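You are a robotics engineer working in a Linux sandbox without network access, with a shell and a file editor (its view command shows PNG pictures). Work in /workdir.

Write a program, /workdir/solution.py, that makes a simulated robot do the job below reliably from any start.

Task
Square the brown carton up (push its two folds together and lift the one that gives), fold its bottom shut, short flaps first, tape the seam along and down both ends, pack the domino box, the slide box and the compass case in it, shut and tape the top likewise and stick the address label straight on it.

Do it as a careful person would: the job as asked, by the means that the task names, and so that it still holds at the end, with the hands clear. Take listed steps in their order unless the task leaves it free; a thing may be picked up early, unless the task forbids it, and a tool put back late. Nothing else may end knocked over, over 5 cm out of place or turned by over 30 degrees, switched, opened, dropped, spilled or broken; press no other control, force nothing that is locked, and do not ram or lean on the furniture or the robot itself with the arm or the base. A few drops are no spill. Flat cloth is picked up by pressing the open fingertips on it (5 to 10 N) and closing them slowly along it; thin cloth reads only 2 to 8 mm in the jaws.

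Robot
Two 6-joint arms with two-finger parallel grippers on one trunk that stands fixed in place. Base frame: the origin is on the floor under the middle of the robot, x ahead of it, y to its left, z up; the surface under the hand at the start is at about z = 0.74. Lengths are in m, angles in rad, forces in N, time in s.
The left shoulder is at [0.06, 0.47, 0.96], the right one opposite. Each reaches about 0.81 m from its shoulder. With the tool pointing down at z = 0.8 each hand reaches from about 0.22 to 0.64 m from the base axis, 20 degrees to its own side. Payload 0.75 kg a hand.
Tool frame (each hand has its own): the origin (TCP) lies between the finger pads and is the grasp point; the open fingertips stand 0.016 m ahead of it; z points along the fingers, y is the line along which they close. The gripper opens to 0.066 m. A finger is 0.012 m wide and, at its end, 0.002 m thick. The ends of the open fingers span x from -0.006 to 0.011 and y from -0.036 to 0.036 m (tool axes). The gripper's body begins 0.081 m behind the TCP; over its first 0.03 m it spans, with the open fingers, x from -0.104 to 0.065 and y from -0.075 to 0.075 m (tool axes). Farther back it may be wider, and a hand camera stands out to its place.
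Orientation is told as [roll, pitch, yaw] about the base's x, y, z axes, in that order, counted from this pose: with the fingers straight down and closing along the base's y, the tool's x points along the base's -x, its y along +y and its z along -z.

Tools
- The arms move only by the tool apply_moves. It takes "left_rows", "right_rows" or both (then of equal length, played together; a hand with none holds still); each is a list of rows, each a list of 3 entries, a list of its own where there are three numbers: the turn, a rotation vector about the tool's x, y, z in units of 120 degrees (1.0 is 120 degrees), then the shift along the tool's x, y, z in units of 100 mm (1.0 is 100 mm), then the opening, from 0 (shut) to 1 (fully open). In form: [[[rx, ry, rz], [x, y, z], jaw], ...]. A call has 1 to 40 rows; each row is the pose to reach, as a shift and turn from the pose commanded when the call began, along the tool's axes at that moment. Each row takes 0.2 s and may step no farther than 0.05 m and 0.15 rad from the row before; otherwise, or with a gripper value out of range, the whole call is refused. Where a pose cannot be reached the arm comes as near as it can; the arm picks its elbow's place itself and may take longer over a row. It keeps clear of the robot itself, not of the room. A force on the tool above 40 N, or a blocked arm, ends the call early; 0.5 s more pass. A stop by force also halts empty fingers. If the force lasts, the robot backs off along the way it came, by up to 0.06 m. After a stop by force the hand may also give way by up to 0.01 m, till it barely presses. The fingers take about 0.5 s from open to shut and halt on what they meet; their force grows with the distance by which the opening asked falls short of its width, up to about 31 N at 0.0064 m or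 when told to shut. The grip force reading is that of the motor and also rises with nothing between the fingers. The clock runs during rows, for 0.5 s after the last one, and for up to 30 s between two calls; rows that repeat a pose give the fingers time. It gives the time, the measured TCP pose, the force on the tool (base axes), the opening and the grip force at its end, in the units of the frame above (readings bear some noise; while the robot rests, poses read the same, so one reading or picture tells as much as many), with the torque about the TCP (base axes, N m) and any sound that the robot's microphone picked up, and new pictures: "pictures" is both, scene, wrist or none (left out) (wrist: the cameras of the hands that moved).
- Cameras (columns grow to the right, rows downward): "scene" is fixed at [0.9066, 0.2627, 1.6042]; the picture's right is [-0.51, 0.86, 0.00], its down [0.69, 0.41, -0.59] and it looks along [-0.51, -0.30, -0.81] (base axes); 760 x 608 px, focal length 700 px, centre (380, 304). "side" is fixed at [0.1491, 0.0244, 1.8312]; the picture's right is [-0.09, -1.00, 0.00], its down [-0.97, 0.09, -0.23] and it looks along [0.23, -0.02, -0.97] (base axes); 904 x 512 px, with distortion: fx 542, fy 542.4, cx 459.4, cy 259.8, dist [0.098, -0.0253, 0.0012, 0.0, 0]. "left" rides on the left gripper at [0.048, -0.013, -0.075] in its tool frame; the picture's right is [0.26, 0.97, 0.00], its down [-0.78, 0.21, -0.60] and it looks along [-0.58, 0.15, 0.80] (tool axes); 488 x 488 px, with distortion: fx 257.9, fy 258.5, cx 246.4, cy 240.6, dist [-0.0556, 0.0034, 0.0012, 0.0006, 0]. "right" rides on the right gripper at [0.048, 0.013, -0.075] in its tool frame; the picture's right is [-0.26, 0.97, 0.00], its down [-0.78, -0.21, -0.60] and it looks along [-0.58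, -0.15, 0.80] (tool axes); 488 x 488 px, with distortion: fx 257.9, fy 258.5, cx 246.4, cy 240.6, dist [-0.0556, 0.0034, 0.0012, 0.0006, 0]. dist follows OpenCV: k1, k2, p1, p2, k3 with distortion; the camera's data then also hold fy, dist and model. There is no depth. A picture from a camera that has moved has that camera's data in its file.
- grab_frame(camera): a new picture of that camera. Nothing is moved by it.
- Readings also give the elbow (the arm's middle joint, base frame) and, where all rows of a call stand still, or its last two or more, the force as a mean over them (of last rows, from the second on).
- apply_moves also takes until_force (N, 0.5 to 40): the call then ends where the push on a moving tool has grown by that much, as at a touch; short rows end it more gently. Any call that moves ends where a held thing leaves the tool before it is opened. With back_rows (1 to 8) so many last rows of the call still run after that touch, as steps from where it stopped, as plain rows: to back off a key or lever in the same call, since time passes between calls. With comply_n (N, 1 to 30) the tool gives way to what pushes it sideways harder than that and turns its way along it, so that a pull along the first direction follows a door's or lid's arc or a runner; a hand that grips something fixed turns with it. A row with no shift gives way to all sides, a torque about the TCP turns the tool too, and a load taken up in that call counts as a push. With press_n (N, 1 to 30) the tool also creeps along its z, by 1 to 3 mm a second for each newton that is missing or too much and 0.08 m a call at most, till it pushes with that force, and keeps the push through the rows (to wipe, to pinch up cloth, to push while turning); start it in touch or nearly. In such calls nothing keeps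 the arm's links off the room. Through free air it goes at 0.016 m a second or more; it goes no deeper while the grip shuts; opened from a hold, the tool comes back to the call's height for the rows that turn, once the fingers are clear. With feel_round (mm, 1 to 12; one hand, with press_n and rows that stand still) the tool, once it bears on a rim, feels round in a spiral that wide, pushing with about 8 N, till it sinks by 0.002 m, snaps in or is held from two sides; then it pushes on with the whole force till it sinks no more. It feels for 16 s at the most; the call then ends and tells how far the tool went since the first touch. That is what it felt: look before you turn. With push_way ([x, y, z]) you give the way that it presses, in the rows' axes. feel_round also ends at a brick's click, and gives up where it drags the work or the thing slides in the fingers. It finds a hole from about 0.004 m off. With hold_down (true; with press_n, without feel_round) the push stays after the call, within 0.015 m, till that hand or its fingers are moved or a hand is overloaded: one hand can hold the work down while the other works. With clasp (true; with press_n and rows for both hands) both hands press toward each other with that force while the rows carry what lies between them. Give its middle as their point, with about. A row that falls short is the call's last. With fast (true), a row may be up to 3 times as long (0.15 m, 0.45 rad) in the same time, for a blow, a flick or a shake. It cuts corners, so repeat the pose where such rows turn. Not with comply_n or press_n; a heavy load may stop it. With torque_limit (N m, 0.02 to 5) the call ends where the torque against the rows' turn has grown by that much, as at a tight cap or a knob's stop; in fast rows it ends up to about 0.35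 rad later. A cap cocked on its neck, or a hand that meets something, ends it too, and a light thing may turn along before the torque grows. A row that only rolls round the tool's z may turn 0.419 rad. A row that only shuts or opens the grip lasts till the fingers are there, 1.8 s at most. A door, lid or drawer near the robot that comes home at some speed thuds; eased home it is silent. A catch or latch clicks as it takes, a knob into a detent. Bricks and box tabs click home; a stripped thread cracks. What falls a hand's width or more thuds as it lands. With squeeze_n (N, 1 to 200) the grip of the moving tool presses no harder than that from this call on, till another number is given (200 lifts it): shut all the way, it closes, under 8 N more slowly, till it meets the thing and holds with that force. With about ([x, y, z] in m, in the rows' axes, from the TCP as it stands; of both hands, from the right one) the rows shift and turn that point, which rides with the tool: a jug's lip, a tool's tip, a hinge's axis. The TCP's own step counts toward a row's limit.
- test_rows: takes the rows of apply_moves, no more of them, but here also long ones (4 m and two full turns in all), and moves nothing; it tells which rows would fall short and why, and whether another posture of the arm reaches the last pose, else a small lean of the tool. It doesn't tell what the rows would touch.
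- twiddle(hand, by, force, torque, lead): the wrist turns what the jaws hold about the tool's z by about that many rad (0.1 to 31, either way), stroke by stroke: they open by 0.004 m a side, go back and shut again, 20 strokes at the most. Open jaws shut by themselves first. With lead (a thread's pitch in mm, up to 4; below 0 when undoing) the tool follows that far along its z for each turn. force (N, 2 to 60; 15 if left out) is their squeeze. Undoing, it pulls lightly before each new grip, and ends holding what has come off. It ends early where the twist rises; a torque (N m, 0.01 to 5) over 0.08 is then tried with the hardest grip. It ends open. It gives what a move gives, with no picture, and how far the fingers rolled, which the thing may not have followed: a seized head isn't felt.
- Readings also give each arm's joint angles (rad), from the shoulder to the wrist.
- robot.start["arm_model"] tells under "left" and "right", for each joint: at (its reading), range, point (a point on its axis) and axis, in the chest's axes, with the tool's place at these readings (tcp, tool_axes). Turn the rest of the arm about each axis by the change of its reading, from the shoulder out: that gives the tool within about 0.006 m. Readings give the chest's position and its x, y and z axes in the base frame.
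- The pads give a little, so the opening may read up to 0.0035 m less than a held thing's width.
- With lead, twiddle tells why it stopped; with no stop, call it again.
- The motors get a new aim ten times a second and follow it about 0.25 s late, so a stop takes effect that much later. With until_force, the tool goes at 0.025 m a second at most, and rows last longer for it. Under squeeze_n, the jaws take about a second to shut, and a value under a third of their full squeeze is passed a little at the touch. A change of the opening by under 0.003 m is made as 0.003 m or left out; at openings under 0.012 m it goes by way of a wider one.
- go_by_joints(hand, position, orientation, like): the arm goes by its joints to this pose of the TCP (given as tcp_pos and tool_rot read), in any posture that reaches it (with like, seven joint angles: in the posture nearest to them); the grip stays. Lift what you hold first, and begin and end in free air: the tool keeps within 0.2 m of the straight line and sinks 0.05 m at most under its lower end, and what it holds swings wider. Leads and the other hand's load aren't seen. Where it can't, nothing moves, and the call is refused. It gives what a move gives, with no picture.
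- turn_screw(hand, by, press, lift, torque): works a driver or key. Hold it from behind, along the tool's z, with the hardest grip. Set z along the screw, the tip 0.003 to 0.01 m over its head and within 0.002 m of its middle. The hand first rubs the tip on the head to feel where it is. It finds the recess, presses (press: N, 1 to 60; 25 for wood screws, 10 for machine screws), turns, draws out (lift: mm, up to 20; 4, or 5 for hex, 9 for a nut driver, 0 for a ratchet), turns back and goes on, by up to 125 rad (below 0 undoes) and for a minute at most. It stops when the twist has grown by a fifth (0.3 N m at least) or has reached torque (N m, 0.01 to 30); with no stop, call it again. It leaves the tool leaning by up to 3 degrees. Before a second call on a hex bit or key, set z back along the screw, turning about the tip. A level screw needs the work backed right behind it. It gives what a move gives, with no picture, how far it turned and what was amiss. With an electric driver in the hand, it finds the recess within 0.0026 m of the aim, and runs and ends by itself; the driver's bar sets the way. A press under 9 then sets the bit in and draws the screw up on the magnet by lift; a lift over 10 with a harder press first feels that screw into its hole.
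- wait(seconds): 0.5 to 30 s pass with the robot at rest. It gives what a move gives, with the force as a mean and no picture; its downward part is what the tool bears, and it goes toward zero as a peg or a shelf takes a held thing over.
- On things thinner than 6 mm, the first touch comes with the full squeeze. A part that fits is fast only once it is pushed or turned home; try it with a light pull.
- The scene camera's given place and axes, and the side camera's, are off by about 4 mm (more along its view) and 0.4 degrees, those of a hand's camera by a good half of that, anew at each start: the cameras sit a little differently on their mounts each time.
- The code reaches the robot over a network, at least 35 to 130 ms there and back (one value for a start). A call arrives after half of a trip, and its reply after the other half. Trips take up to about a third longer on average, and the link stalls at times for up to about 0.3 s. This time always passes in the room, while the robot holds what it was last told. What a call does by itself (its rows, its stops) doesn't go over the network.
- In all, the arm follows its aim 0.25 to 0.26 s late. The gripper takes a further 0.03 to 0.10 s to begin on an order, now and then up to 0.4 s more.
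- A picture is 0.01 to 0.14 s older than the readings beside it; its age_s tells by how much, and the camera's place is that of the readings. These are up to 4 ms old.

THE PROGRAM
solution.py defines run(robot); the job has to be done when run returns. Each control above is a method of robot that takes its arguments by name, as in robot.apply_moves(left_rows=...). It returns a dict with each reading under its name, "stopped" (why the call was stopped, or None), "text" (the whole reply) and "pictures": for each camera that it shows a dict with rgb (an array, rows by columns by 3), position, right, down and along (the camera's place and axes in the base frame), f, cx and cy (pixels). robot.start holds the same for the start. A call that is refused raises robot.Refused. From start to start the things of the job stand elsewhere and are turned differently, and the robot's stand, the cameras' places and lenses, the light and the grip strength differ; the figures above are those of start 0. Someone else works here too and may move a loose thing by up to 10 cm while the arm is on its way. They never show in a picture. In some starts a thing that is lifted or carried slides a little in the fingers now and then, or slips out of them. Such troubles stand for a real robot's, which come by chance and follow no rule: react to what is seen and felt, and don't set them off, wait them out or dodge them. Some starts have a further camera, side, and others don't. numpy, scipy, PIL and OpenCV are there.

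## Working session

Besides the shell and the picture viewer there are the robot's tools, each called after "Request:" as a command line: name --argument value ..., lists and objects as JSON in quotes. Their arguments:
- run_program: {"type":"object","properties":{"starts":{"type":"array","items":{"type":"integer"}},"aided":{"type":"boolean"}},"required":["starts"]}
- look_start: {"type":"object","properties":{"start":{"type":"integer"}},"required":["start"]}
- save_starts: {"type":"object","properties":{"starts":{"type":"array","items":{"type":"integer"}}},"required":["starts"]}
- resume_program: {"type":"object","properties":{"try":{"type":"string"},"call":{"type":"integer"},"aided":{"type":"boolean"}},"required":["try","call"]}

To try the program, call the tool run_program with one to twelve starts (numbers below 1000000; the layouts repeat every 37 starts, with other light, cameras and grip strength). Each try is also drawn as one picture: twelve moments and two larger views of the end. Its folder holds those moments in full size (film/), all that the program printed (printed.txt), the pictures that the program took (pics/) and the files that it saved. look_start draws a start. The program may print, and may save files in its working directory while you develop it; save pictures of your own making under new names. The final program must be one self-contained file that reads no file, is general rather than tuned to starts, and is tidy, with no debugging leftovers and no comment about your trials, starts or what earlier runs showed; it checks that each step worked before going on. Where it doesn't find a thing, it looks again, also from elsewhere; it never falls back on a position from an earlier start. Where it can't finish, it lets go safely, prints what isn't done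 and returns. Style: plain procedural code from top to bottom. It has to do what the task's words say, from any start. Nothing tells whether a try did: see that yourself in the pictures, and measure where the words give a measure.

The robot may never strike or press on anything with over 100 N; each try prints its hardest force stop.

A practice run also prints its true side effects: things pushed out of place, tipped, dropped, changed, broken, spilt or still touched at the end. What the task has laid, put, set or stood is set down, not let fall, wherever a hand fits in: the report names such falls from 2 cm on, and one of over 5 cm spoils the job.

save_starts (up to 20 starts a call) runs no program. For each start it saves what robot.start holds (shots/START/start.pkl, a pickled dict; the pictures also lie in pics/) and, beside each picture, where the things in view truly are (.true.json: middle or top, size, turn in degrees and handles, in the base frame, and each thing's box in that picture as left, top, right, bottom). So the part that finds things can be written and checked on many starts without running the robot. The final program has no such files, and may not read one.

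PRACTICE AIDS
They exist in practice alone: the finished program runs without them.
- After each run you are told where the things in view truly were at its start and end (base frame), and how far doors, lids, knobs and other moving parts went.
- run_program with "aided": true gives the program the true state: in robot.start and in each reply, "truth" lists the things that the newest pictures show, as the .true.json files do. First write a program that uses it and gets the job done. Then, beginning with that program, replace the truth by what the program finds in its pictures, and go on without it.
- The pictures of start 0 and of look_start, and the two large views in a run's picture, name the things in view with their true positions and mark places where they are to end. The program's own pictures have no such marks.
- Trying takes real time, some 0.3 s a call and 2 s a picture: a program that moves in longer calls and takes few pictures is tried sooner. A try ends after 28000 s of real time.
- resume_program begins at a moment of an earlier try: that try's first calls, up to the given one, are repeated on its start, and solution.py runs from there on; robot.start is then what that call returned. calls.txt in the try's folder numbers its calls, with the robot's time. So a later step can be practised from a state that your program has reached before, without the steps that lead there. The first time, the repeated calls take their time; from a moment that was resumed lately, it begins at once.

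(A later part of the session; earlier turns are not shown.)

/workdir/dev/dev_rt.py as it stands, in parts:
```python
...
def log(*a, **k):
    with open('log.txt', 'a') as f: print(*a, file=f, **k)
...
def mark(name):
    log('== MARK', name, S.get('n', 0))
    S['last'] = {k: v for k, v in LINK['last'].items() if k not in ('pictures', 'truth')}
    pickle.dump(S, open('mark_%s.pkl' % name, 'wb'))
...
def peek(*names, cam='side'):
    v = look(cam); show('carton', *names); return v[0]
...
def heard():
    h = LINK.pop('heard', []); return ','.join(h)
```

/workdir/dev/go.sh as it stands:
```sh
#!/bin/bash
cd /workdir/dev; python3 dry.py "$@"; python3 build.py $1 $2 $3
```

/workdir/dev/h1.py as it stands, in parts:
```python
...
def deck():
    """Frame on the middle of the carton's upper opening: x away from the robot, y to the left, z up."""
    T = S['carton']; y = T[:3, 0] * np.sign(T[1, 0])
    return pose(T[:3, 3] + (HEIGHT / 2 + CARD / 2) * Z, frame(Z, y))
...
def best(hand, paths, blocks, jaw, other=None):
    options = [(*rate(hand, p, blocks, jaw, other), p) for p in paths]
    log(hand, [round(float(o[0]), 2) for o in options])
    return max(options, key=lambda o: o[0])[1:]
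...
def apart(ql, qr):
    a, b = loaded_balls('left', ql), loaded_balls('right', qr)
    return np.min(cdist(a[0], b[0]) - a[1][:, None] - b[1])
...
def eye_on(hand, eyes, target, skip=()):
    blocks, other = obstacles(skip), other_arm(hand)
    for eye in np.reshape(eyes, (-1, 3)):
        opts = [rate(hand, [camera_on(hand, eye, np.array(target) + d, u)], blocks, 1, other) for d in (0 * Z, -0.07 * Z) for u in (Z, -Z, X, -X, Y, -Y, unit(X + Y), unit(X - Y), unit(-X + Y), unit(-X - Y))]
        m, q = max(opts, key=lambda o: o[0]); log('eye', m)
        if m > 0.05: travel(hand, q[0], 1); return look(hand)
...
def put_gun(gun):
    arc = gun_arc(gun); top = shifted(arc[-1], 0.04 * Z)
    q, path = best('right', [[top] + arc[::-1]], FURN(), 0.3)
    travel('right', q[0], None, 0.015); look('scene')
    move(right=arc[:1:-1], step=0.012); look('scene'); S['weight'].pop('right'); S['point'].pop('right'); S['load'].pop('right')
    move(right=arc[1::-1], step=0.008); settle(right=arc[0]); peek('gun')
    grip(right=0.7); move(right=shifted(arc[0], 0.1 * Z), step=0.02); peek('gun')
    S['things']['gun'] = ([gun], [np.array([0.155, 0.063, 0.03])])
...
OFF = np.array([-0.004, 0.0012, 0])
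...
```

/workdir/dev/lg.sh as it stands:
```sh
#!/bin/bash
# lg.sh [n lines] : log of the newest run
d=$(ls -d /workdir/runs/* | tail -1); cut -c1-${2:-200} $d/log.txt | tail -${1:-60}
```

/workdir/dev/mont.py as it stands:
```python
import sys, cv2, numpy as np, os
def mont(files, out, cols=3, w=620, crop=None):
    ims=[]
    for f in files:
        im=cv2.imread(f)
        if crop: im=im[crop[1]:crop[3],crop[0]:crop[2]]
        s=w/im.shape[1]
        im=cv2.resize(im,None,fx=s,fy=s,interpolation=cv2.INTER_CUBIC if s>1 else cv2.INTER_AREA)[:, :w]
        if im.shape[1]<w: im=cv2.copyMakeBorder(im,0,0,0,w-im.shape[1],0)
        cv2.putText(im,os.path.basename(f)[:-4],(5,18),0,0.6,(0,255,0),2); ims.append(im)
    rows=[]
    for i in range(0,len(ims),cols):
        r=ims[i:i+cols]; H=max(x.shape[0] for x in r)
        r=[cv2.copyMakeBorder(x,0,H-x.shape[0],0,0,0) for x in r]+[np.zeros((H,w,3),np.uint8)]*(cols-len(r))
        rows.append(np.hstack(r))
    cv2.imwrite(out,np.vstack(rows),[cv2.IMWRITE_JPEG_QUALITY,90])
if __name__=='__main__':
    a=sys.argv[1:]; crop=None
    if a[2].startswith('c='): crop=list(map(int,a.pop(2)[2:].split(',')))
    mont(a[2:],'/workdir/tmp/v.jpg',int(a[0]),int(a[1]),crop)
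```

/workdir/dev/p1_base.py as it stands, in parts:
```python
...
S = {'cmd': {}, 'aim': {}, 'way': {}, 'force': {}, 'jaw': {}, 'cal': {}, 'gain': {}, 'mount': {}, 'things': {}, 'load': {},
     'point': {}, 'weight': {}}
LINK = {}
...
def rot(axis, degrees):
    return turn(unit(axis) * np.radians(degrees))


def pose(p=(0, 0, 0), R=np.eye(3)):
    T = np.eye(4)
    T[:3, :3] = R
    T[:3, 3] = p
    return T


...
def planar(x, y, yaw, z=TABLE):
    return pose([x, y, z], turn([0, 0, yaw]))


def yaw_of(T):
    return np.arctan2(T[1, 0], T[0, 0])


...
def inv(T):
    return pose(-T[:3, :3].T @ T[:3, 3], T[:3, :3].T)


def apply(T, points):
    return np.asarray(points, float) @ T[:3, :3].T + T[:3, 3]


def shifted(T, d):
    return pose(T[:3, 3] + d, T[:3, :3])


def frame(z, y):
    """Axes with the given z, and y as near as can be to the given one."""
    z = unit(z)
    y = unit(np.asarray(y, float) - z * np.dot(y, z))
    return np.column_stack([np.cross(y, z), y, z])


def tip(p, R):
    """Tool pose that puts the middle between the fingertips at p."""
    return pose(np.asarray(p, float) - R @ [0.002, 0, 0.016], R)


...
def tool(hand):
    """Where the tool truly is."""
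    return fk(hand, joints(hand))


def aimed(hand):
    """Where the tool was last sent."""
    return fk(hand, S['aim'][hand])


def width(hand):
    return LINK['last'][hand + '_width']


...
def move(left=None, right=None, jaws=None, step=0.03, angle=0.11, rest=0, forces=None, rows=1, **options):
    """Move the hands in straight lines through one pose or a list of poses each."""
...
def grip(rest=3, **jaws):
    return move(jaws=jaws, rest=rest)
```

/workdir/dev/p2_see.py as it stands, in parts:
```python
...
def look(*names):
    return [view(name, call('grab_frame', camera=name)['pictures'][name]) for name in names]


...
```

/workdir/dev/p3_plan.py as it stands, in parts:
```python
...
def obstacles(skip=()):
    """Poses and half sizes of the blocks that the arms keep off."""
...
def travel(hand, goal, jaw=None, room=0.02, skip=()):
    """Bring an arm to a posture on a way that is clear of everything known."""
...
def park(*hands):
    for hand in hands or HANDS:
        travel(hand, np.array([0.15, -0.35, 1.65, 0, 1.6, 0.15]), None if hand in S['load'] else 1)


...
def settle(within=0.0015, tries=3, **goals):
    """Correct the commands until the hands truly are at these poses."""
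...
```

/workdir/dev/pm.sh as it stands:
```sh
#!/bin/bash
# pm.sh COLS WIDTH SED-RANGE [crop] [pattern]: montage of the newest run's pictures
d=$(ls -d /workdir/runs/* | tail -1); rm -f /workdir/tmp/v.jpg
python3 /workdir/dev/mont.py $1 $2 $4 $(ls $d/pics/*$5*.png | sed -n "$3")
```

Request:
resume_program --try "057_start9" --call 523 --aided true

```text
start 9: the program ran to its end; ended at 1173 s after 90 calls; force stops 0; side effects: lot gun is still touched; picture: runs/058_start9/film.png
truly, at the start (base frame, m): brown carton middle [0.45, 0.067, 0.742], turned -90.0 degrees; domino box middle [0.402, 0.382, 0.758], turned 126.0 degrees; brown carton inside top [0.408, 0.067, 0.818], turned -90.0 degrees; slide box middle [0.284, 0.271, 0.758], turned -89.0 degrees; compass case middle [0.492, -0.448, 0.755], turned -164.0 degrees; address label middle [0.526, 0.308, 0.815], turned -90.0 degrees; brown carton back bottom flap middle [0.364, -0.082, 0.751], turned to 0.0 degrees (shut 90.0, open 0.0); label feeder middle [0.561, 0.307, 0.777], turned -90.0 degrees; brown carton back wall middle [0.45, -0.082, 0.751], turned to 178.0 degrees (shut 90.0, open 0.0); brown carton front bottom flap middle [0.364, 0.067, 0.742], turned to 0.0 degrees (shut 90.0, open 0.0); brown carton back top flap middle [0.536, -0.082, 0.751], turned to 0.0 degrees (shut 90.0, open 0.0); brown carton left bottom flap middle [0.368, 0.103, 0.748], turned to 0.0 degrees (shut 90.0, open 0.0); blue tape gun middle [0.454, -0.304, 0.769], turned 10.0 degrees; brown carton left wall middle [0.45, 0.103, 0.748], turned to 2.0 degrees (shut 90.0, open 0.0); brown carton front top flap middle [0.536, 0.067, 0.742], turned to 0.0 degrees (shut 90.0, open 0.0); brown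 carton left top flap middle [0.532, 0.103, 0.748], turned to 0.0 degrees (shut 90.0, open 0.0)
truly, at the end (base frame, m): brown carton middle [0.402, 0.042, 0.79], turned -23.0 degrees; address label middle [0.526, 0.308, 0.815], turned -90.0 degrees; brown carton front top flap middle [0.387, 0.007, 0.838], turned to 90.3 degrees (shut 90.0, open 0.0); blue tape gun middle [0.273, 0.016, 1.055], turned -24.0 degrees; brown carton left top flap middle [0.306, 0.001, 0.834], turned to 90.0 degrees (shut 90.0, open 0.0); brown carton back top flap middle [0.359, -0.065, 0.838], turned to 90.2 degrees (shut 90.0, open 0.0); brown carton right top flap middle [0.441, -0.059, 0.834], turned to 90.0 degrees (shut 90.0, open 0.0); brown carton left wall middle [0.271, 0.015, 0.79], turned to 88.6 degrees (shut 90.0, open 0.0); brown carton back wall middle [0.344, -0.1, 0.79], turned to 91.4 degrees (shut 90.0, open 0.0); brown carton right wall middle [0.476, -0.073, 0.79], turned to 88.6 degrees (shut 90.0, open 0.0); label feeder middle [0.561, 0.307, 0.777], turned -90.0 degrees; leaflet middle [0.749, -0.022, 0.873], turned -90.0 degrees
truly, parts that move: brown carton back bottom flap turns from 90 (shut) to 0 (open) degrees: 0 at the start, 0 to 90.2 on the way, 90 at the end; brown carton back wall turns from 90 (shut) to 0 (open) degrees: 178 at the start, 91.4 to 178 on the way, 91.4 at the end; brown carton front bottom flap turns from 90 (shut) to 0 (open) degrees: 0 at the start, 0 to 90.2 on the way, 90 at the end; brown carton back top flap turns from 90 (shut) to 0 (open) degrees: 0 at the start, -2.1 to 90.3 on the way, 90.2 at the end; brown carton left bottom flap turns from 90 (shut) to 0 (open) degrees: 0 at the start, 0 to 89.9 on the way, 89.7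 at the end; brown carton left wall turns from 90 (shut) to 0 (open) degrees: 2 at the start, 2 to 88.6 on the way, 88.6 at the end; brown carton front top flap turns from 90 (shut) to 0 (open) degrees: 0 at the start, 0 to 90.3 on the way, 90.3 at the end; brown carton left top flap turns from 90 (shut) to 0 (open) degrees: 0 at the start, 0 to 111.2 on the way, 90 at the end
```

```bash
cd /workdir/dev && ./lg.sh 80 170 | grep -v '^ *$' | grep -v '^ *\[\[\? *[0-9]*\. '
```

```text
[0.038 0.047 0.053 0.054 0.036 0.045 0.053 0.054]
left [0.18, 0.16, 0.02, 0.09, 0.47, 0.22, 0.06, 0.29]
[0.036 0.044 0.05  0.054 0.037 0.046 0.053 0.054]
right [-inf, -inf, -inf, -inf, 0.45, 0.14, -inf, 0.2]
  FIT [ 0.37  -0.028  0.79 ] yaw -23.7 shape [89 87 90 88 88 53 91 54 88] match 0.69 edges 109/136 96/125 105/152 59/97
      err mean [-3.3  0.9  0.2] max dev [0.5 0.7 1.2]
     C [0.402, 0.042, 0.79] yaw -23.0 tilt 90 corner 89 89 bottom ?,90,90,90 top 53,88,52,88
== MARK turned 544
right [0.07]
     grip: lambda 48.7 tcp in gun [-62.9 -19.6 -11.6] dy -17.5
== MARK gun 554
left [0.36]
     C [0.402, 0.042, 0.79] yaw -23.0 tilt 90 corner 89 89 bottom ?,90,?,? top 90,90,90,90
right [0.43]
     roller kin [  -2. -130.  -47.] true [  11. -129.  -50.] twist 0.4 pitch 2.5 lean -5 push [ 0.5 -0.4  1.8]
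     roller kin [ -0. -98. -50.] true [  12. -125.  -59.] twist 8.1 pitch 2.7 lean 2 push [ 3.3  5.4 -3.8]
          rip
     roller kin [ -2. -97.  -1.] true [  10. -125.  -10.] twist 8.3 pitch 2.5 lean 4 push [ 2.9  5.5 -5. ]
          snap, rip, rip
     roller kin [  1. -96. -13.] true [  12. -125.   -7.] twist 8.1 pitch 2.5 lean 34 push [-2.5  7.7 10.8]
     roller kin [ 16. -62.   8.] true [ 24. -83.  13.] twist 6.2 pitch 1.4 lean 33 push [ 1.1  0.2 -2.9]
          rip
     roller kin [  9. -58.   5.] true [ 22. -82.  13.] twist 7.3 pitch 2.5 lean 39 push [ -2.4   0.1 -10.8]
#573 t=1127 | l [ 0.347 -0.018 0.851] e[ 63 -27 1] r[-0.3 0.1 0.3] F[ 2 -3 22] w65.9 | r [ 0.355 -0.004 1.033] e[ 54 -20 10] r[2.2 3.2 1. ] F[2 2 9] w23.0 left hand out o
     roller kin [  7. -58.   5.] true [ 21. -81.  13.] twist 6.9 pitch 2.7 lean 40 push [-0.8  0.2 -3. ]
     roller kin [  7. -58.   5.] true [ 21. -80.  12.] twist 6.3 pitch 2.6 lean 39 push [-0.8  0.3 -3.2]
== MARK half 584
     roller kin [  2. 112.   9.] true [ 18. 100.  12.] twist 3.5 pitch 3.8 lean 50 push [-0.3  0.7 -2.5]
          snap, rip, rip, rip, snap, rip
     roller kin [  2. 126.   4.] true [ 17. 107.  13.] twist 6.1 pitch 3.5 lean 52 push [-1.6  1.1 -6.6]
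     roller kin [ -3. 137.   8.] true [  8. 136.   1.] twist -1.3 pitch 2.5 lean 53 push [3.9 0.4 1.1]
     roller kin [  5. 136. -15.] true [ 16. 131. -19.] twist -0.4 pitch 2.2 lean 62 push [3.3 0.6 1. ]
     roller kin [  5. 130. -20.] true [ 17. 127. -26.] twist -0.7 pitch 2.7 lean 62 push [ 3.2 -1.1  0. ]
     roller kin [  7. 118.  -5.] true [ 10. 127. -27.] twist -6.5 pitch 0.4 lean 59 push [ 4.5 -8.2 -0.7]
          rip
     roller kin [  8. 117. -30.] true [  7. 128. -56.] twist -7.6 pitch -0.8 lean 59 push [ 6.2 -8.2 -2. ]
          rip, snap, rip
     roller kin [  9. 113. -36.] true [  6. 128. -59.] twist -7.2 pitch -0.8 lean 50 push [ 2.4 -5.3 -2.6]
          rip, rip
     roller kin [  9. 110. -38.] true [  8. 128. -59.] twist -7.3 pitch -0.7 lean 44 push [ 2.4 -5.1 -2.9]
          rip
     roller kin [ 10. 111. -39.] true [  8. 130. -59.] twist -7.2 pitch -0.6 lean 38 push [ 1.6 -5.1 -3.5]
          snap
     roller kin [ -1. 132. -44.] true [ -1. 148. -62.] twist -6.1 pitch -0.5 lean 36 push [ 0.6  0.2 -0.5]
     roller kin [-2. 34. 97.] true [-2. 46. 80.] twist -5.2 pitch -0.5 lean 45 push [1.2 0.2 0.8]
     C [0.402, 0.042, 0.79] yaw -23.0 tilt 90 corner 89 89 bottom ?,?,?,? top 90,90,90,90
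== MARK cut 613
```

```bash
cd /workdir/dev && d=$(ls -d ../runs/* | tail -1); ls $d/pics | grep png | tr '\n' ' '; grep -a '#573' $d/log.txt | cut -c160-; grep -a -A1 'true \[' ../runs/054*/log.txt | grep -v '^--' | cut -c1-130 | head -16; ./pm.sh 4 340 '4,7p;9p;12p;19p;23p' c=290,130,560,400 scene
```

```text
610_side.png 611_scene.png 612_left.png 613_right.png 622_scene.png 623_side.png 624_right.png 629_side.png 632_scene.png 635_scene.png 637_scene.png 639_scene.png 641_scene.png 643_scene.png 647_scene.png 648_left.png 653_scene.png 654_left.png 657_scene.png 659_scene.png 661_scene.png 663_scene.png 665_scene.png 667_scene.png 669_scene.png 670_left.png 672_scene.png 674_scene.png 676_scene.png 678_scene.png 681_scene.png 682_side.png  hand out of reach, approached as far as the arm can: row 1 (row 1: the arm would meet the robot's body; short by 0.011 m and 0.017 rad)
     roller kin [  -4. -100.  -50.] true [  -5. -122.  -57.] twist 6.8 pitch 0.1 lean 1 push [ 5.3  5.3 -5.1]
          
     roller kin [  -2. -100.   -1.] true [  -3. -122.   -8.] twist 6.8 pitch 0.1 lean 3 push [ 2.8  5.9 -5.7]
          rip, rip
     roller kin [ -0. -99. -12.] true [  -1. -123.   -4.] twist 7.6 pitch -0.1 lean 34 push [-2.6  8.1 10.3]
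          
     roller kin [ 13. -59.   7.] true [ 13. -79.  13.] twist 6.3 pitch 0.0 lean 33 push [ 3.8 -1.2 -5. ]
          rip
     roller kin [  6. -57.   5.] true [  9. -76.  13.] twist 6.3 pitch 0.6 lean 37 push [-1.5  0.7 -8.1]
          rip
     roller kin [  1. -11.   2.] true [  2. -31.  12.] twist 6.7 pitch 0.0 lean 43 push [-1.6  2.2 -7.4]
          rip
     roller kin [  2. -10.   1.] true [  2. -31.  13.] twist 7.4 pitch 0.1 lean 44 push [-2.2  1.9 -8.2]
          
     roller kin [  3. 126.  -1.] true [  3. 106.  13.] twist 7.3 pitch -0.2 lean 51 push [-1.8  1.6 -7.4]
          rip, rip, rip, rip
```

View /workdir/tmp/v.jpg

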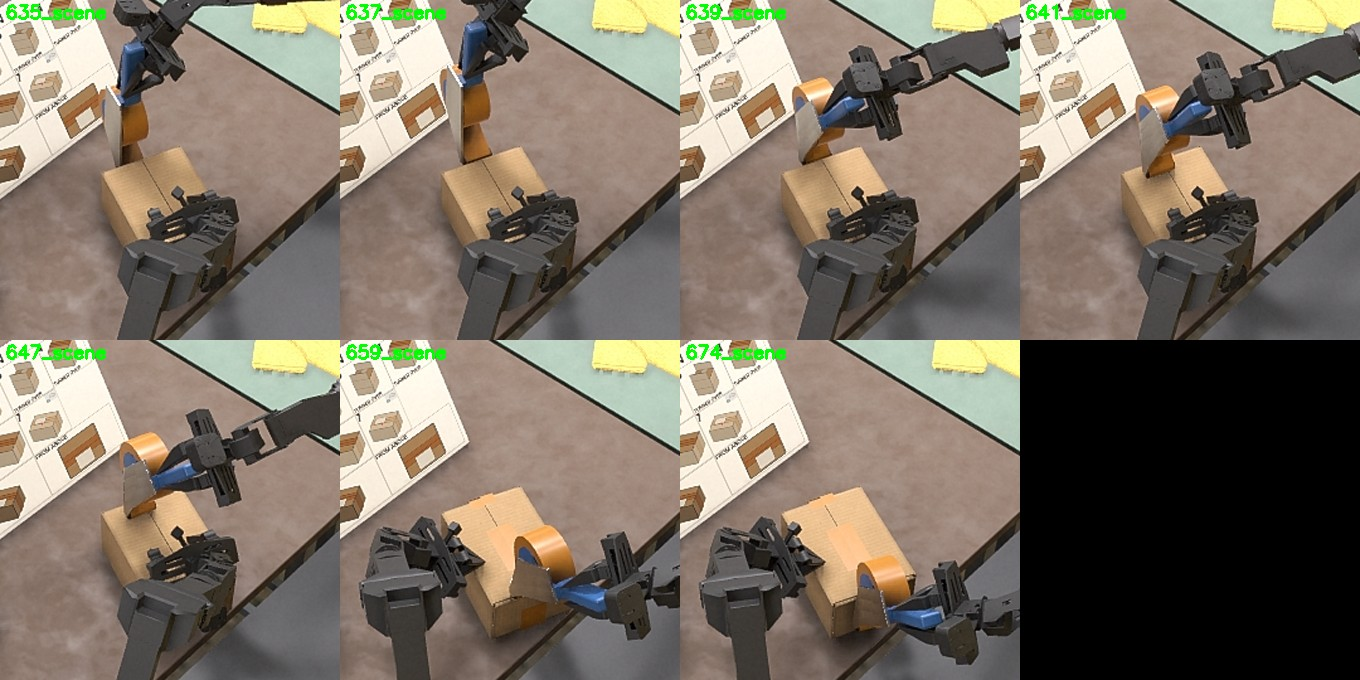

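```bash
cd /workdir/dev && d=$(ls -d ../runs/* | tail -1); python3 - <<E
import cv2,numpy as np
d='$d/pics/'
a=cv2.imread(d+'624_right.png'); b=cv2.imread(d+'622_scene.png')[40:284,330:574]; c=cv2.imread(d+'623_side.png')[50:294,560:804]; e=cv2.imread(d+'648_left.png')
cv2.imwrite('/workdir/tmp/v.jpg',np.hstack([cv2.resize(x,(390,390),interpolation=cv2.INTER_CUBIC) for x in (a,b,c,e)]))
E
```

```text
(no output)
```

View /workdir/tmp/v.jpg

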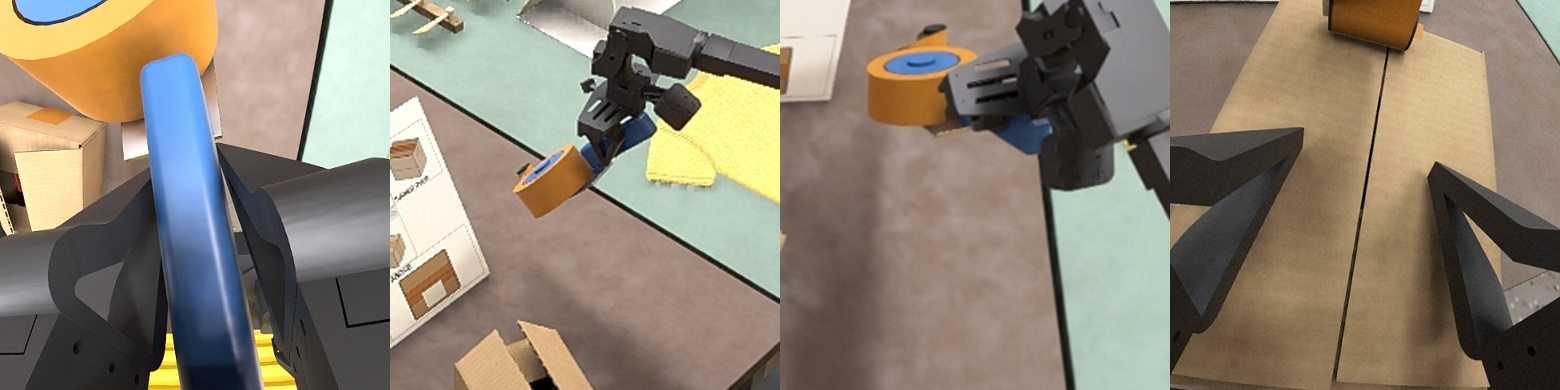

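```bash
cd /workdir/dev && cat > x34.py <<'E'
def experiment(robot):
    LINK['quiet'] = 2
    park('left'); put_gun(planar(0.455, -0.299, np.radians(9), 0.769)); park('right')
    move(jaws={'right': 1}); mark('back')
    eye_on('left', [[0.36, 0.30, 0.95]], [0.52, 0.308, 0.80])
    eye_on('left', [[0.42, 0.45, 0.87], [0.42, 0.45, 0.9]], [0.52, 0.308, 0.80])
    park('left')
    eye_on('right', [[0.52, -0.12, 0.98], [0.5, -0.12, 1.0]], [0.66, -0.11, 0.80]); peek('label', 'leaflet'); park('right')
    log(LINK.get('truth', {}).get('address label'), LINK.get('truth', {}).get('leaflet'))
    move(jaws={'right': 1}); mark('looked')
E
./go.sh x34.py 058 cut v | grep -v '^#'
```

```text
right [0.1]
eye 0.4667736281652928
eye 0.44891181985973927
eye 0.4595655175238863
None None
dry ok, t=51
resume 058_start9 call 613
```

Request:
resume_program --try "058_start9" --call 613 --aided true

```text
start 9: the program ran to its end; ended at 1225 s after 23 calls; force stops 0; side effects: none; picture: runs/059_start9/film.png
truly, at the start (base frame, m): brown carton middle [0.45, 0.067, 0.742], turned -90.0 degrees; domino box middle [0.402, 0.382, 0.758], turned 126.0 degrees; brown carton inside top [0.408, 0.067, 0.818], turned -90.0 degrees; slide box middle [0.284, 0.271, 0.758], turned -89.0 degrees; compass case middle [0.492, -0.448, 0.755], turned -164.0 degrees; address label middle [0.526, 0.308, 0.815], turned -90.0 degrees; brown carton back bottom flap middle [0.364, -0.082, 0.751], turned to 0.0 degrees (shut 90.0, open 0.0); label feeder middle [0.561, 0.307, 0.777], turned -90.0 degrees; brown carton back wall middle [0.45, -0.082, 0.751], turned to 178.0 degrees (shut 90.0, open 0.0); brown carton front bottom flap middle [0.364, 0.067, 0.742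], turned to 0.0 degrees (shut 90.0, open 0.0); brown carton back top flap middle [0.536, -0.082, 0.751], turned to 0.0 degrees (shut 90.0, open 0.0); brown carton left bottom flap middle [0.368, 0.103, 0.748], turned to 0.0 degrees (shut 90.0, open 0.0); blue tape gun middle [0.454, -0.304, 0.769], turned 10.0 degrees; brown carton left wall middle [0.45, 0.103, 0.748], turned to 2.0 degrees (shut 90.0, open 0.0); brown carton front top flap middle [0.536, 0.067, 0.742], turned to 0.0 degrees (shut 90.0, open 0.0); brown carton left top flap middle [0.532, 0.103, 0.748], turned to 0.0 degrees (shut 90.0, open 0.0)
truly, at the end (base frame, m): brown carton middle [0.402, 0.042, 0.79], turned -23.0 degrees; brown carton inside top [0.372, -0.028, 0.748], turned -23.0 degrees; address label middle [0.526, 0.308, 0.815], turned -90.0 degrees; blue tape gun middle [0.466, -0.299, 0.769], turned 8.0 degrees
truly, parts that move: brown carton back bottom flap turns from 90 (shut) to 0 (open) degrees: 0 at the start, 0 to 0 on the way, 0 at the end; brown carton back wall turns from 90 (shut) to 0 (open) degrees: 178 at the start, 91.4 to 178 on the way, 91.4 at the end; brown carton front bottom flap turns from 90 (shut) to 0 (open) degrees: 0 at the start, 0 to 90 on the way, 90 at the end; brown carton back top flap turns from 90 (shut) to 0 (open) degrees: 0 at the start, 0 to 90.3 on the way, 90.2 at the end; brown carton left bottom flap turns from 90 (shut) to 0 (open) degrees: 0 at the start, 0 to 0 on the way, 0 at the end; brown carton left wall turns from 90 (shut) to 0 (open) degrees: 2 at the start, 2 to 88.6 on the way, 88.6 at the end; brown carton front top flap turns from 90 (shut) to 0 (open) degrees: 0 at the start, 0 to 90.3 on the way, 90.3 at the end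; brown carton left top flap turns from 90 (shut) to 0 (open) degrees: 0 at the start, 0 to 90 on the way, 90 at the end
```

```bash
cd /workdir/dev && ./lg.sh 8 400; d=$(ls -d ../runs/* | tail -1); python3 mont.py 3 488 $(ls $d/pics/*left.png $d/pics/*right.png)
```

```text
eye 0.4667736281652928
eye 0.44891181985973927
eye 0.4595655175238863
     T address label [0.526, 0.308, 0.815] yaw -90.0 tilt 0 [0.814, 0.816]
     T leaflet [0.986, -0.022, 0.873] yaw 90.0 tilt 0 [0.74, 1.005]
     C [0.402, 0.042, 0.79] yaw -23.0 tilt 90 corner 89 89 bottom 90,?,?,? top 90,90,90,90
{'name': 'address label', 'centre': [0.526, 0.308, 0.815], 'size': [0.062, 0.095, 0.0], 'yaw': -90.0, 'tilt': 0, 'foot_top_z': [0.814, 0.816]} None
== MARK looked 636
```

View /workdir/tmp/v.jpg

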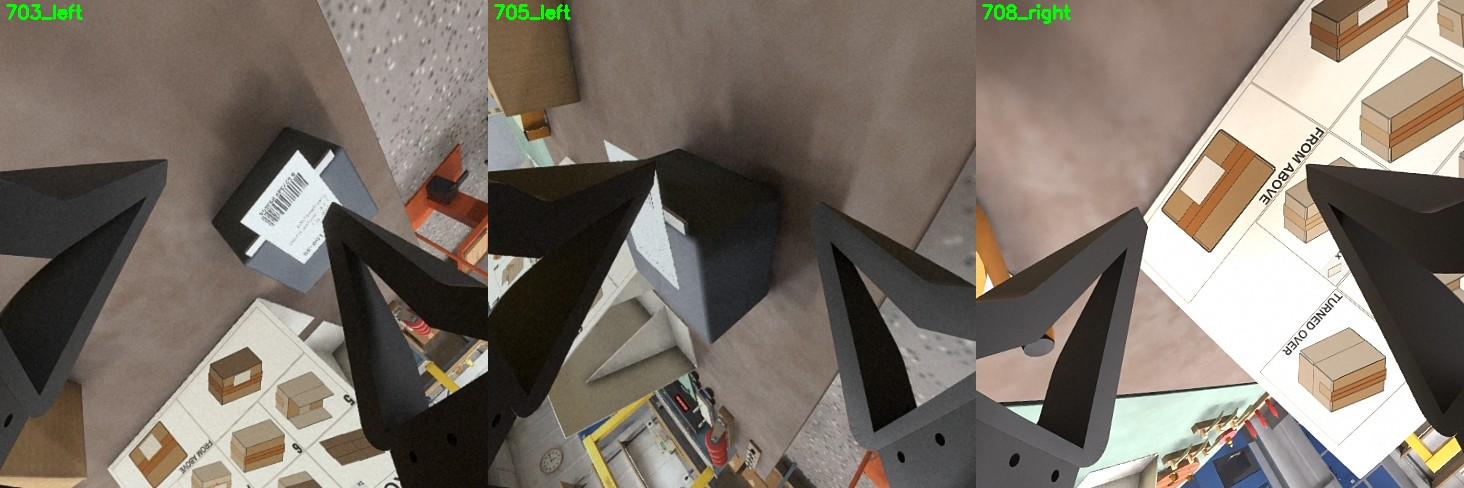

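```bash
cd /workdir/dev && d=$(ls -d ../runs/* | tail -1); python3 - <<E
import cv2,numpy as np
im=cv2.imread('$d/pics/708_right.png')
src=np.float32([(1225,129),(1274,166),(1209,252),(1162,217)])-np.float32([976,0])
dst=np.float32([(0,0),(0,157),(228,157),(228,0)])*2+40
H=cv2.getPerspectiveTransform(src,dst)
out=cv2.warpPerspective(im,H,(536,394),flags=cv2.INTER_CUBIC); cv2.imwrite('/workdir/tmp/v.jpg',out)
w=out.min(2)>215; w[:45]=0; w[-45:]=0; w[:,:45]=0; w[:,-45:]=0
ys,xs=np.nonzero(w); print((np.percentile(xs,[1,99])-40)/2-114,(np.percentile(ys,[1,99])-40)/2-78.5)
E
cat > x35.py <<'E'
def label_truth():
    t = LINK.get('truth', {}).get('address label')
    if t: log('     L', t['centre'], t['yaw'], t['tilt'], t['foot_top_z'], t['size'], 'in tool', np.round(apply(inv(tool('left')), t['centre'] + OFF) * 1000), heard())
def experiment(robot):
    LINK['quiet'] = 2
    L = planar(0.526 + OFF[0], 0.308 + OFF[1], 0, 0.815)
    def at(F, x, z, pitch, roll): return F @ tip([x, 0, z], frame(rot(Y, pitch) @ X, roll * Z))
    D = deck(); P = D @ pose([0.036, 0, 0.002], rot(Z, -90))
    opts = [[at(L, -0.075, 0.0, 25, r), at(L, -0.034, 0, 25, r), at(L, -0.12, 0.03, 25, r), at(L, -0.12, 0.1, 30, r), at(P, -0.034, 0.07, 35, r), at(P, -0.034, 0.01, 35, r)] for r in (1, -1)]
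    q, path = best('left', opts, obstacles(['feeder']), 0.3); roll = np.sign(path[0][2, 1]); log(np.degrees(q[::3]).round()); S['roll'] = roll
    travel('left', q[0], 0.3, 0.01); settle(left=path[0]); look('left', 'scene'); label_truth()
    move(left=path[1], step=0.006); settle(0.001, left=path[1]); look('left', 'scene'); label_truth()
    grip(left=0, rest=5); log(width('left')); look('left', 'scene'); label_truth()
    move(jaws={'left': 0}); mark('pinched')
    for x, z in ((-0.05, 0.003), (-0.08, 0.01), (-0.12, 0.03)):
        move(left=at(L, x, z, 25, roll), step=0.004); look('left', 'scene'); label_truth(); log(LINK['last']['left_wrist_force'])
    move(left=path[3:5], step=0.015); look('left', 'scene', 'side'); label_truth()
    move(jaws={'left': 0}); mark('over')
E
./go.sh x35.py 059 looked v | grep -v '^#'
```

```text
[-17.5 111. ] [-75.76 -13.74]
left [-0.03, -0.05]
[[  42.   27.  140. -138.   56.   81.]
 [  50.   18.  148. -129.   56.   78.]
 [  64.    9.  128.  -95.   41.   36.]
 [  72.   30.  107.  -93.   37.   32.]]
0.0
[0. 0. 0.]
[0. 0. 0.]
[0. 0. 0.]
dry ok, t=26
resume 059_start9 call 636
```

Request:
resume_program --try "059_start9" --call 636 --aided true

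```text
start 9: the program ran to its end; ended at 1253 s after 28 calls; force stops 0; side effects: lot label is still touched; picture: runs/060_start9/film.png
truly, at the start (base frame, m): brown carton middle [0.45, 0.067, 0.742], turned -90.0 degrees; domino box middle [0.402, 0.382, 0.758], turned 126.0 degrees; brown carton inside top [0.408, 0.067, 0.818], turned -90.0 degrees; slide box middle [0.284, 0.271, 0.758], turned -89.0 degrees; compass case middle [0.492, -0.448, 0.755], turned -164.0 degrees; address label middle [0.526, 0.308, 0.815], turned -90.0 degrees; brown carton back bottom flap middle [0.364, -0.082, 0.751], turned to 0.0 degrees (shut 90.0, open 0.0); label feeder middle [0.561, 0.307, 0.777], turned -90.0 degrees; brown carton back wall middle [0.45, -0.082, 0.751], turned to 178.0 degrees (shut 90.0, open 0.0); brown carton front bottom flap middle [0.364, 0.067, 0.742], turned to 0.0 degrees (shut 90.0, open 0.0); brown carton back top flap middle [0.536, -0.082, 0.751], turned to 0.0 degrees (shut 90.0, open 0.0); brown carton left bottom flap middle [0.368, 0.103, 0.748], turned to 0.0 degrees (shut 90.0, open 0.0); blue tape gun middle [0.454, -0.304, 0.769], turned 10.0 degrees; brown carton left wall middle [0.45, 0.103, 0.748], turned to 2.0 degrees (shut 90.0, open 0.0); brown carton front top flap middle [0.536, 0.067, 0.742], turned to 0.0 degrees (shut 90.0, open 0.0); brown carton left top flap middle [0.532, 0.103, 0.748], turned to 0.0 degrees (shut 90.0, open 0.0)
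truly, at the end (base frame, m): brown carton middle [0.402, 0.042, 0.79], turned -23.0 degrees; address label middle [0.377, 0.005, 0.887], turned -114.0 degrees; brown carton front top flap middle [0.387, 0.007, 0.838], turned to 90.3 degrees (shut 90.0, open 0.0); brown carton left top flap middle [0.306, 0.001, 0.834], turned to 90.0 degrees (shut 90.0, open 0.0); brown carton back top flap middle [0.359, -0.065, 0.838], turned to 90.2 degrees (shut 90.0, open 0.0); brown carton left wall middle [0.271, 0.015, 0.79], turned to 88.6 degrees (shut 90.0, open 0.0); brown carton right top flap middle [0.441, -0.059, 0.834], turned to 90.0 degrees (shut 90.0, open 0.0); brown carton back wall middle [0.344, -0.1, 0.79], turned to 91.4 degrees (shut 90.0, open 0.0); brown carton right wall middle [0.476, -0.073, 0.79], turned to 88.6 degrees (shut 90.0, open 0.0); blue tape gun middle [0.466, -0.299, 0.769], turned 8.0 degrees; label feeder middle [0.561, 0.307, 0.777], turned -90.0 degrees; leaflet middle [0.749, -0.022, 0.873], turned -90.0 degrees
truly, parts that move: brown carton back bottom flap turns from 90 (shut) to 0 (open) degrees: 0 at the start, 0 to 0 on the way, 0 at the end; brown carton back wall turns from 90 (shut) to 0 (open) degrees: 178 at the start, 91.4 to 178 on the way, 91.4 at the end; brown carton front bottom flap turns from 90 (shut) to 0 (open) degrees: 0 at the start, 0 to 0 on the way, 0 at the end; brown carton back top flap turns from 90 (shut) to 0 (open) degrees: 0 at the start, 0 to 90.2 on the way, 90.2 at the end; brown carton left bottom flap turns from 90 (shut) to 0 (open) degrees: 0 at the start, 0 to 0 on the way, 0 at the end; brown carton left wall turns from 90 (shut) to 0 (open) degrees: 2 at the start, 2 to 88.6 on the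 way, 88.6 at the end; brown carton front top flap turns from 90 (shut) to 0 (open) degrees: 0 at the start, 0 to 90.3 on the way, 90.3 at the end; brown carton left top flap turns from 90 (shut) to 0 (open) degrees: 0 at the start, 0 to 90 on the way, 90 at the end
```

```bash
cd /workdir/dev && cp ../tmp/v.jpg ../tmp/leaf.jpg; ./lg.sh 20 200 | tail -14; d=$(ls -d ../runs/* | tail -1); python3 - <<E
import cv2,numpy as np,glob
L=sorted(glob.glob('$d/pics/*left.png')); Sn=sorted(glob.glob('$d/pics/*scene.png'))
a=[cv2.resize(cv2.imread(L[i]),(280,280)) for i in (1,2,4,5,6)]
b=[cv2.resize(cv2.imread(Sn[i])[270:470,190:390],(280,280)) for i in (2,4,5)]+[cv2.resize(cv2.imread(Sn[6])[200:400,300:500],(280,280)),cv2.resize(cv2.imread('/workdir/tmp/leaf.jpg'),(280,280))]
cv2.imwrite('/workdir/tmp/v.jpg',np.vstack([np.hstack(a),np.hstack(b)]))
E
```

```text
 [  72.   30.  107.  -93.   37.   32.]]
     L [0.526, 0.308, 0.815] -90.0 0 [0.814, 0.816] [0.062, 0.095, 0.0] in tool [ 2. 32. 85.] 
     L [0.526, 0.308, 0.815] -90.0 0 [0.814, 0.816] [0.062, 0.095, 0.0] in tool [ 1. 14. 47.] 
0.0002
     L [0.527, 0.307, 0.822] -90.0 0 [0.815, 0.828] [0.062, 0.095, 0.0] in tool [-0. 13. 47.] 
== MARK pinched 650
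     L [0.507, 0.306, 0.823] -90.0 24 [0.811, 0.836] [0.062, 0.095, 0.0] in tool [-0. 17. 42.] 
[1.3, -1.2, -2.6]
     L [0.479, 0.307, 0.823] -90.0 4 [0.815, 0.831] [0.062, 0.095, 0.0] in tool [ 0. 12. 47.] 
[1.5, -0.7, -3.0]
     L [0.433, 0.307, 0.826] -90.0 34 [0.801, 0.851] [0.062, 0.095, 0.0] in tool [ 0. -6. 48.] 
[1.0, -1.5, -2.6]
     L [0.377, 0.005, 0.887] -114.0 43 [0.855, 0.918] [0.062, 0.095, 0.0] in tool [-1. -6. 50.] 
== MARK over 664
```

View /workdir/tmp/v.jpg

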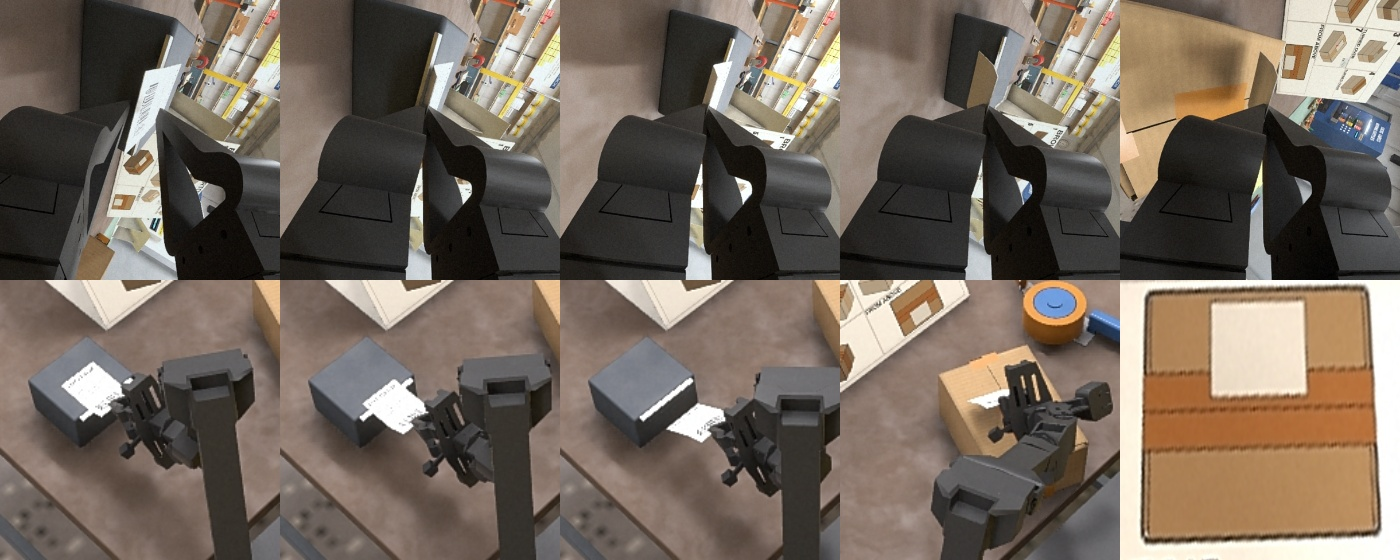

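```bash
cd /workdir/dev && cat > x36.py <<'E'
def label_truth():
    t = LINK.get('truth', {}).get('address label')
    P = deck() @ pose([0.038, 0, 0.002], rot(Z, -90))
    if t: log('     L', np.round(apply(inv(P), t['centre'] + OFF) * 1000), t['yaw'], t['tilt'], t['foot_top_z'], heard())
def experiment(robot):
    LINK['quiet'] = 2; roll = S['roll']
    def at(F, x, z, pitch): return F @ tip([x, 0, z], frame(rot(Y, pitch) @ X, roll * Z))
    D = deck(); P = D @ pose([0.038, 0, 0.002], rot(Z, -90)); log(np.degrees(yaw_of(P)) - 90)
    def lay(a, pitch): return at(P, 0.0475 - 0.081 * np.cos(np.radians(a)), 0.081 * np.sin(np.radians(a)), pitch)
    def press(x, z, r, lean=25): return P @ tip([x, 0, z], rot(Z, -60) @ rot(Y, lean) @ rot(Z, 60) @ frame(-Z, r * Y))
    move(left=shifted(lay(43, 35), 0.008 * Z), step=0.01); settle(0.001, left=shifted(lay(43, 35), 0.008 * Z)); look('left', 'scene'); label_truth()
    for a, pitch in ((40, 35), (30, 33), (20, 31), (11, 30)):
        move(left=lay(a, pitch), step=0.004); look('scene'); label_truth()
    look('left')
    def press(x, z, r, lean=30): return P @ tip([x, 0, z], frame(rot(Y, lean) @ -Z, r * Y))
    q, path = best('right', [[press(0.036, 0.03, r, l), press(0.036, 0, r, l), press(-0.04, 0, r, l)] for r in (1, -1) for l in (10, 20)], obstacles(['carton']), 0.5)
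    log(apart(S['aim']['left'], q[1]))
    travel('right', q[0], 0.5, 0.01); move(right=path[1], step=0.006); move(forces={'right': -6 * Z}, rows=4); look('scene', 'right'); label_truth()
    grip(left=0.1); look('scene', 'left'); label_truth()
    move(left=shifted(aimed('left'), -0.02 * P[:3, 0] + 0.002 * Z), step=0.003); look('scene', 'left'); label_truth()
    move(left=shifted(aimed('left'), -0.03 * P[:3, 0] + 0.04 * Z), step=0.006); look('scene'); label_truth()
    park('left')
    move(right=path[2], step=0.006); look('scene'); label_truth()
    move(right=shifted(path[2], 0.04 * Z), forces={'right': 0 * Z}, step=0.006); park('right'); look('scene', 'side'); label_truth()
E
./go.sh x36.py 060 over v | grep -v '^#'
```

```text
-113.66566565806579
right [-inf, -inf, -inf, -inf]
Traceback (most recent call last):
  File "/workdir/dev/dry.py", line 9, in <module>
    try: experiment(r); print('dry ok, t=%.0f'%r.t)
         ~~~~~~~~~~^^^
  File "x36.py", line 17, in experiment
    log(apart(S['aim']['left'], q[1]))
                                ~^^^
TypeError: 'NoneType' object is not subscriptable

resume 060_start9 call 664
```

```bash
cd /workdir/dev && sed -i 's/frame(rot(Y, lean) @ -Z, r \* Y))$/frame(rot(X, lean) @ -Z, r * X))/; s/for l in (10, 20)\], obstacles(\[.carton.\]), 0.5)/for l in (20, 35, 50)], obstacles(["carton"]), 0)/; s/travel(.right., q\[0\], 0.5, 0.01)/travel("right", q[0], 0, 0.01)/' x36.py && ./go.sh x36.py 060 over v | grep -v '^#'
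```

```text
-113.66566565806579
right [0.08, 0.29, 0.08, 0.46, 0.33, 0.07]
0.012326489070144202
dry ok, t=36
resume 060_start9 call 664
```

Request:
resume_program --try "060_start9" --call 664 --aided true

```text
start 9: the program ran to its end; ended at 1289 s after 32 calls; force stops 0; side effects: none; picture: runs/061_start9/film.png
truly, at the start (base frame, m): brown carton middle [0.45, 0.067, 0.742], turned -90.0 degrees; domino box middle [0.402, 0.382, 0.758], turned 126.0 degrees; brown carton inside top [0.408, 0.067, 0.818], turned -90.0 degrees; slide box middle [0.284, 0.271, 0.758], turned -89.0 degrees; compass case middle [0.492, -0.448, 0.755], turned -164.0 degrees; address label middle [0.526, 0.308, 0.815], turned -90.0 degrees; brown carton back bottom flap middle [0.364, -0.082, 0.751], turned to 0.0 degrees (shut 90.0, open 0.0); label feeder middle [0.561, 0.307, 0.777], turned -90.0 degrees; brown carton back wall middle [0.45, -0.082, 0.751], turned to 178.0 degrees (shut 90.0, open 0.0); brown carton front bottom flap middle [0.364, 0.067, 0.742], turned to 0.0 degrees (shut 90.0, open 0.0); brown carton back top flap middle [0.536, -0.082, 0.751], turned to 0.0 degrees (shut 90.0, open 0.0); brown carton left bottom flap middle [0.368, 0.103, 0.748], turned to 0.0 degrees (shut 90.0, open 0.0); blue tape gun middle [0.454, -0.304, 0.769], turned 10.0 degrees; brown carton left wall middle [0.45, 0.103, 0.748], turned to 2.0 degrees (shut 90.0, open 0.0); brown carton front top flap middle [0.536, 0.067, 0.742], turned to 0.0 degrees (shut 90.0, open 0.0); brown carton left top flap middle [0.532, 0.103, 0.748], turned to 0.0 degrees (shut 90.0, open 0.0)
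truly, at the end (base frame, m): brown carton middle [0.377, 0.055, 0.79], turned -22.0 degrees; address label middle [0.363, 0.016, 0.84], turned -112.0 degrees; blue tape gun middle [0.466, -0.299, 0.769], turned 8.0 degrees; label feeder middle [0.561, 0.307, 0.777], turned -90.0 degrees
truly, parts that move: brown carton back bottom flap turns from 90 (shut) to 0 (open) degrees: 0 at the start, 0 to 0 on the way, 0 at the end; brown carton back wall turns from 90 (shut) to 0 (open) degrees: 178 at the start, 91.4 to 178 on the way, 91.4 at the end; brown carton front bottom flap turns from 90 (shut) to 0 (open) degrees: 0 at the start, 0 to 0 on the way, 0 at the end; brown carton back top flap turns from 90 (shut) to 0 (open) degrees: 0 at the start, 0 to 90.2 on the way, 90.2 at the end; brown carton left bottom flap turns from 90 (shut) to 0 (open) degrees: 0 at the start, 0 to 89.7 on the way, 89.7 at the end; brown carton left wall turns from 90 (shut) to 0 (open) degrees: 2 at the start, 2 to 88.6 on the way, 88.6 at the end; brown carton front top flap turns from 90 (shut) to 0 (open) degrees: 0 at the start, 0 to 90.3 on the way, 90.3 at the end; brown carton left top flap turns from 90 (shut) to 0 (open) degrees: 0 at the start, 0 to 90 on the way, 90 at the end
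```

```bash
cd /workdir/dev && ./lg.sh 20 200 | tail -16; d=$(ls -d ../runs/* | tail -1); python3 - <<E
import cv2,numpy as np,glob
L=sorted(glob.glob('$d/pics/*left.png')); Sn=sorted(glob.glob('$d/pics/*scene.png'))
a=[cv2.resize(cv2.imread(f),(280,280)) for f in L[:4]+glob.glob('$d/pics/*right.png')]
b=[cv2.resize(cv2.imread(Sn[i])[240:380,350:490],(280,280)) for i in (4,7,8,9,10)]
cv2.imwrite('/workdir/tmp/v.jpg',np.vstack([np.hstack(a),np.hstack(b)]))
E
```

```text
-113.66566565806579
     L [12. -2. 38.] -113.0 42 [0.849, 0.912] 
     L [11. -2. 28.] -113.0 42 [0.839, 0.901] 
     L [ 7. -3. 22.] -113.0 30 [0.839, 0.888] 
     L [ 4. -3. 15.] -113.0 21 [0.839, 0.875] 
     L [ 2. -2.  9.] -113.0 9 [0.839, 0.863] 
right [0.08, 0.29, 0.08, 0.46, 0.33, 0.07]
0.012326489070144202
     L [ 1. -1.  9.] -113.0 10 [0.84, 0.862] 
     L [ 0. -1.  7.] -113.0 12 [0.839, 0.858] 
     L [-1. -2.  2.] -113.0 9 [0.839, 0.848] 
     L [-1. -1. -0.] -113.0 6 [0.839, 0.845] 
     L [-27.  -1.  -2.] -112.0 0 [0.839, 0.84] 
     L [-28.  -1.  -2.] -112.0 0 [0.839, 0.84] 
```

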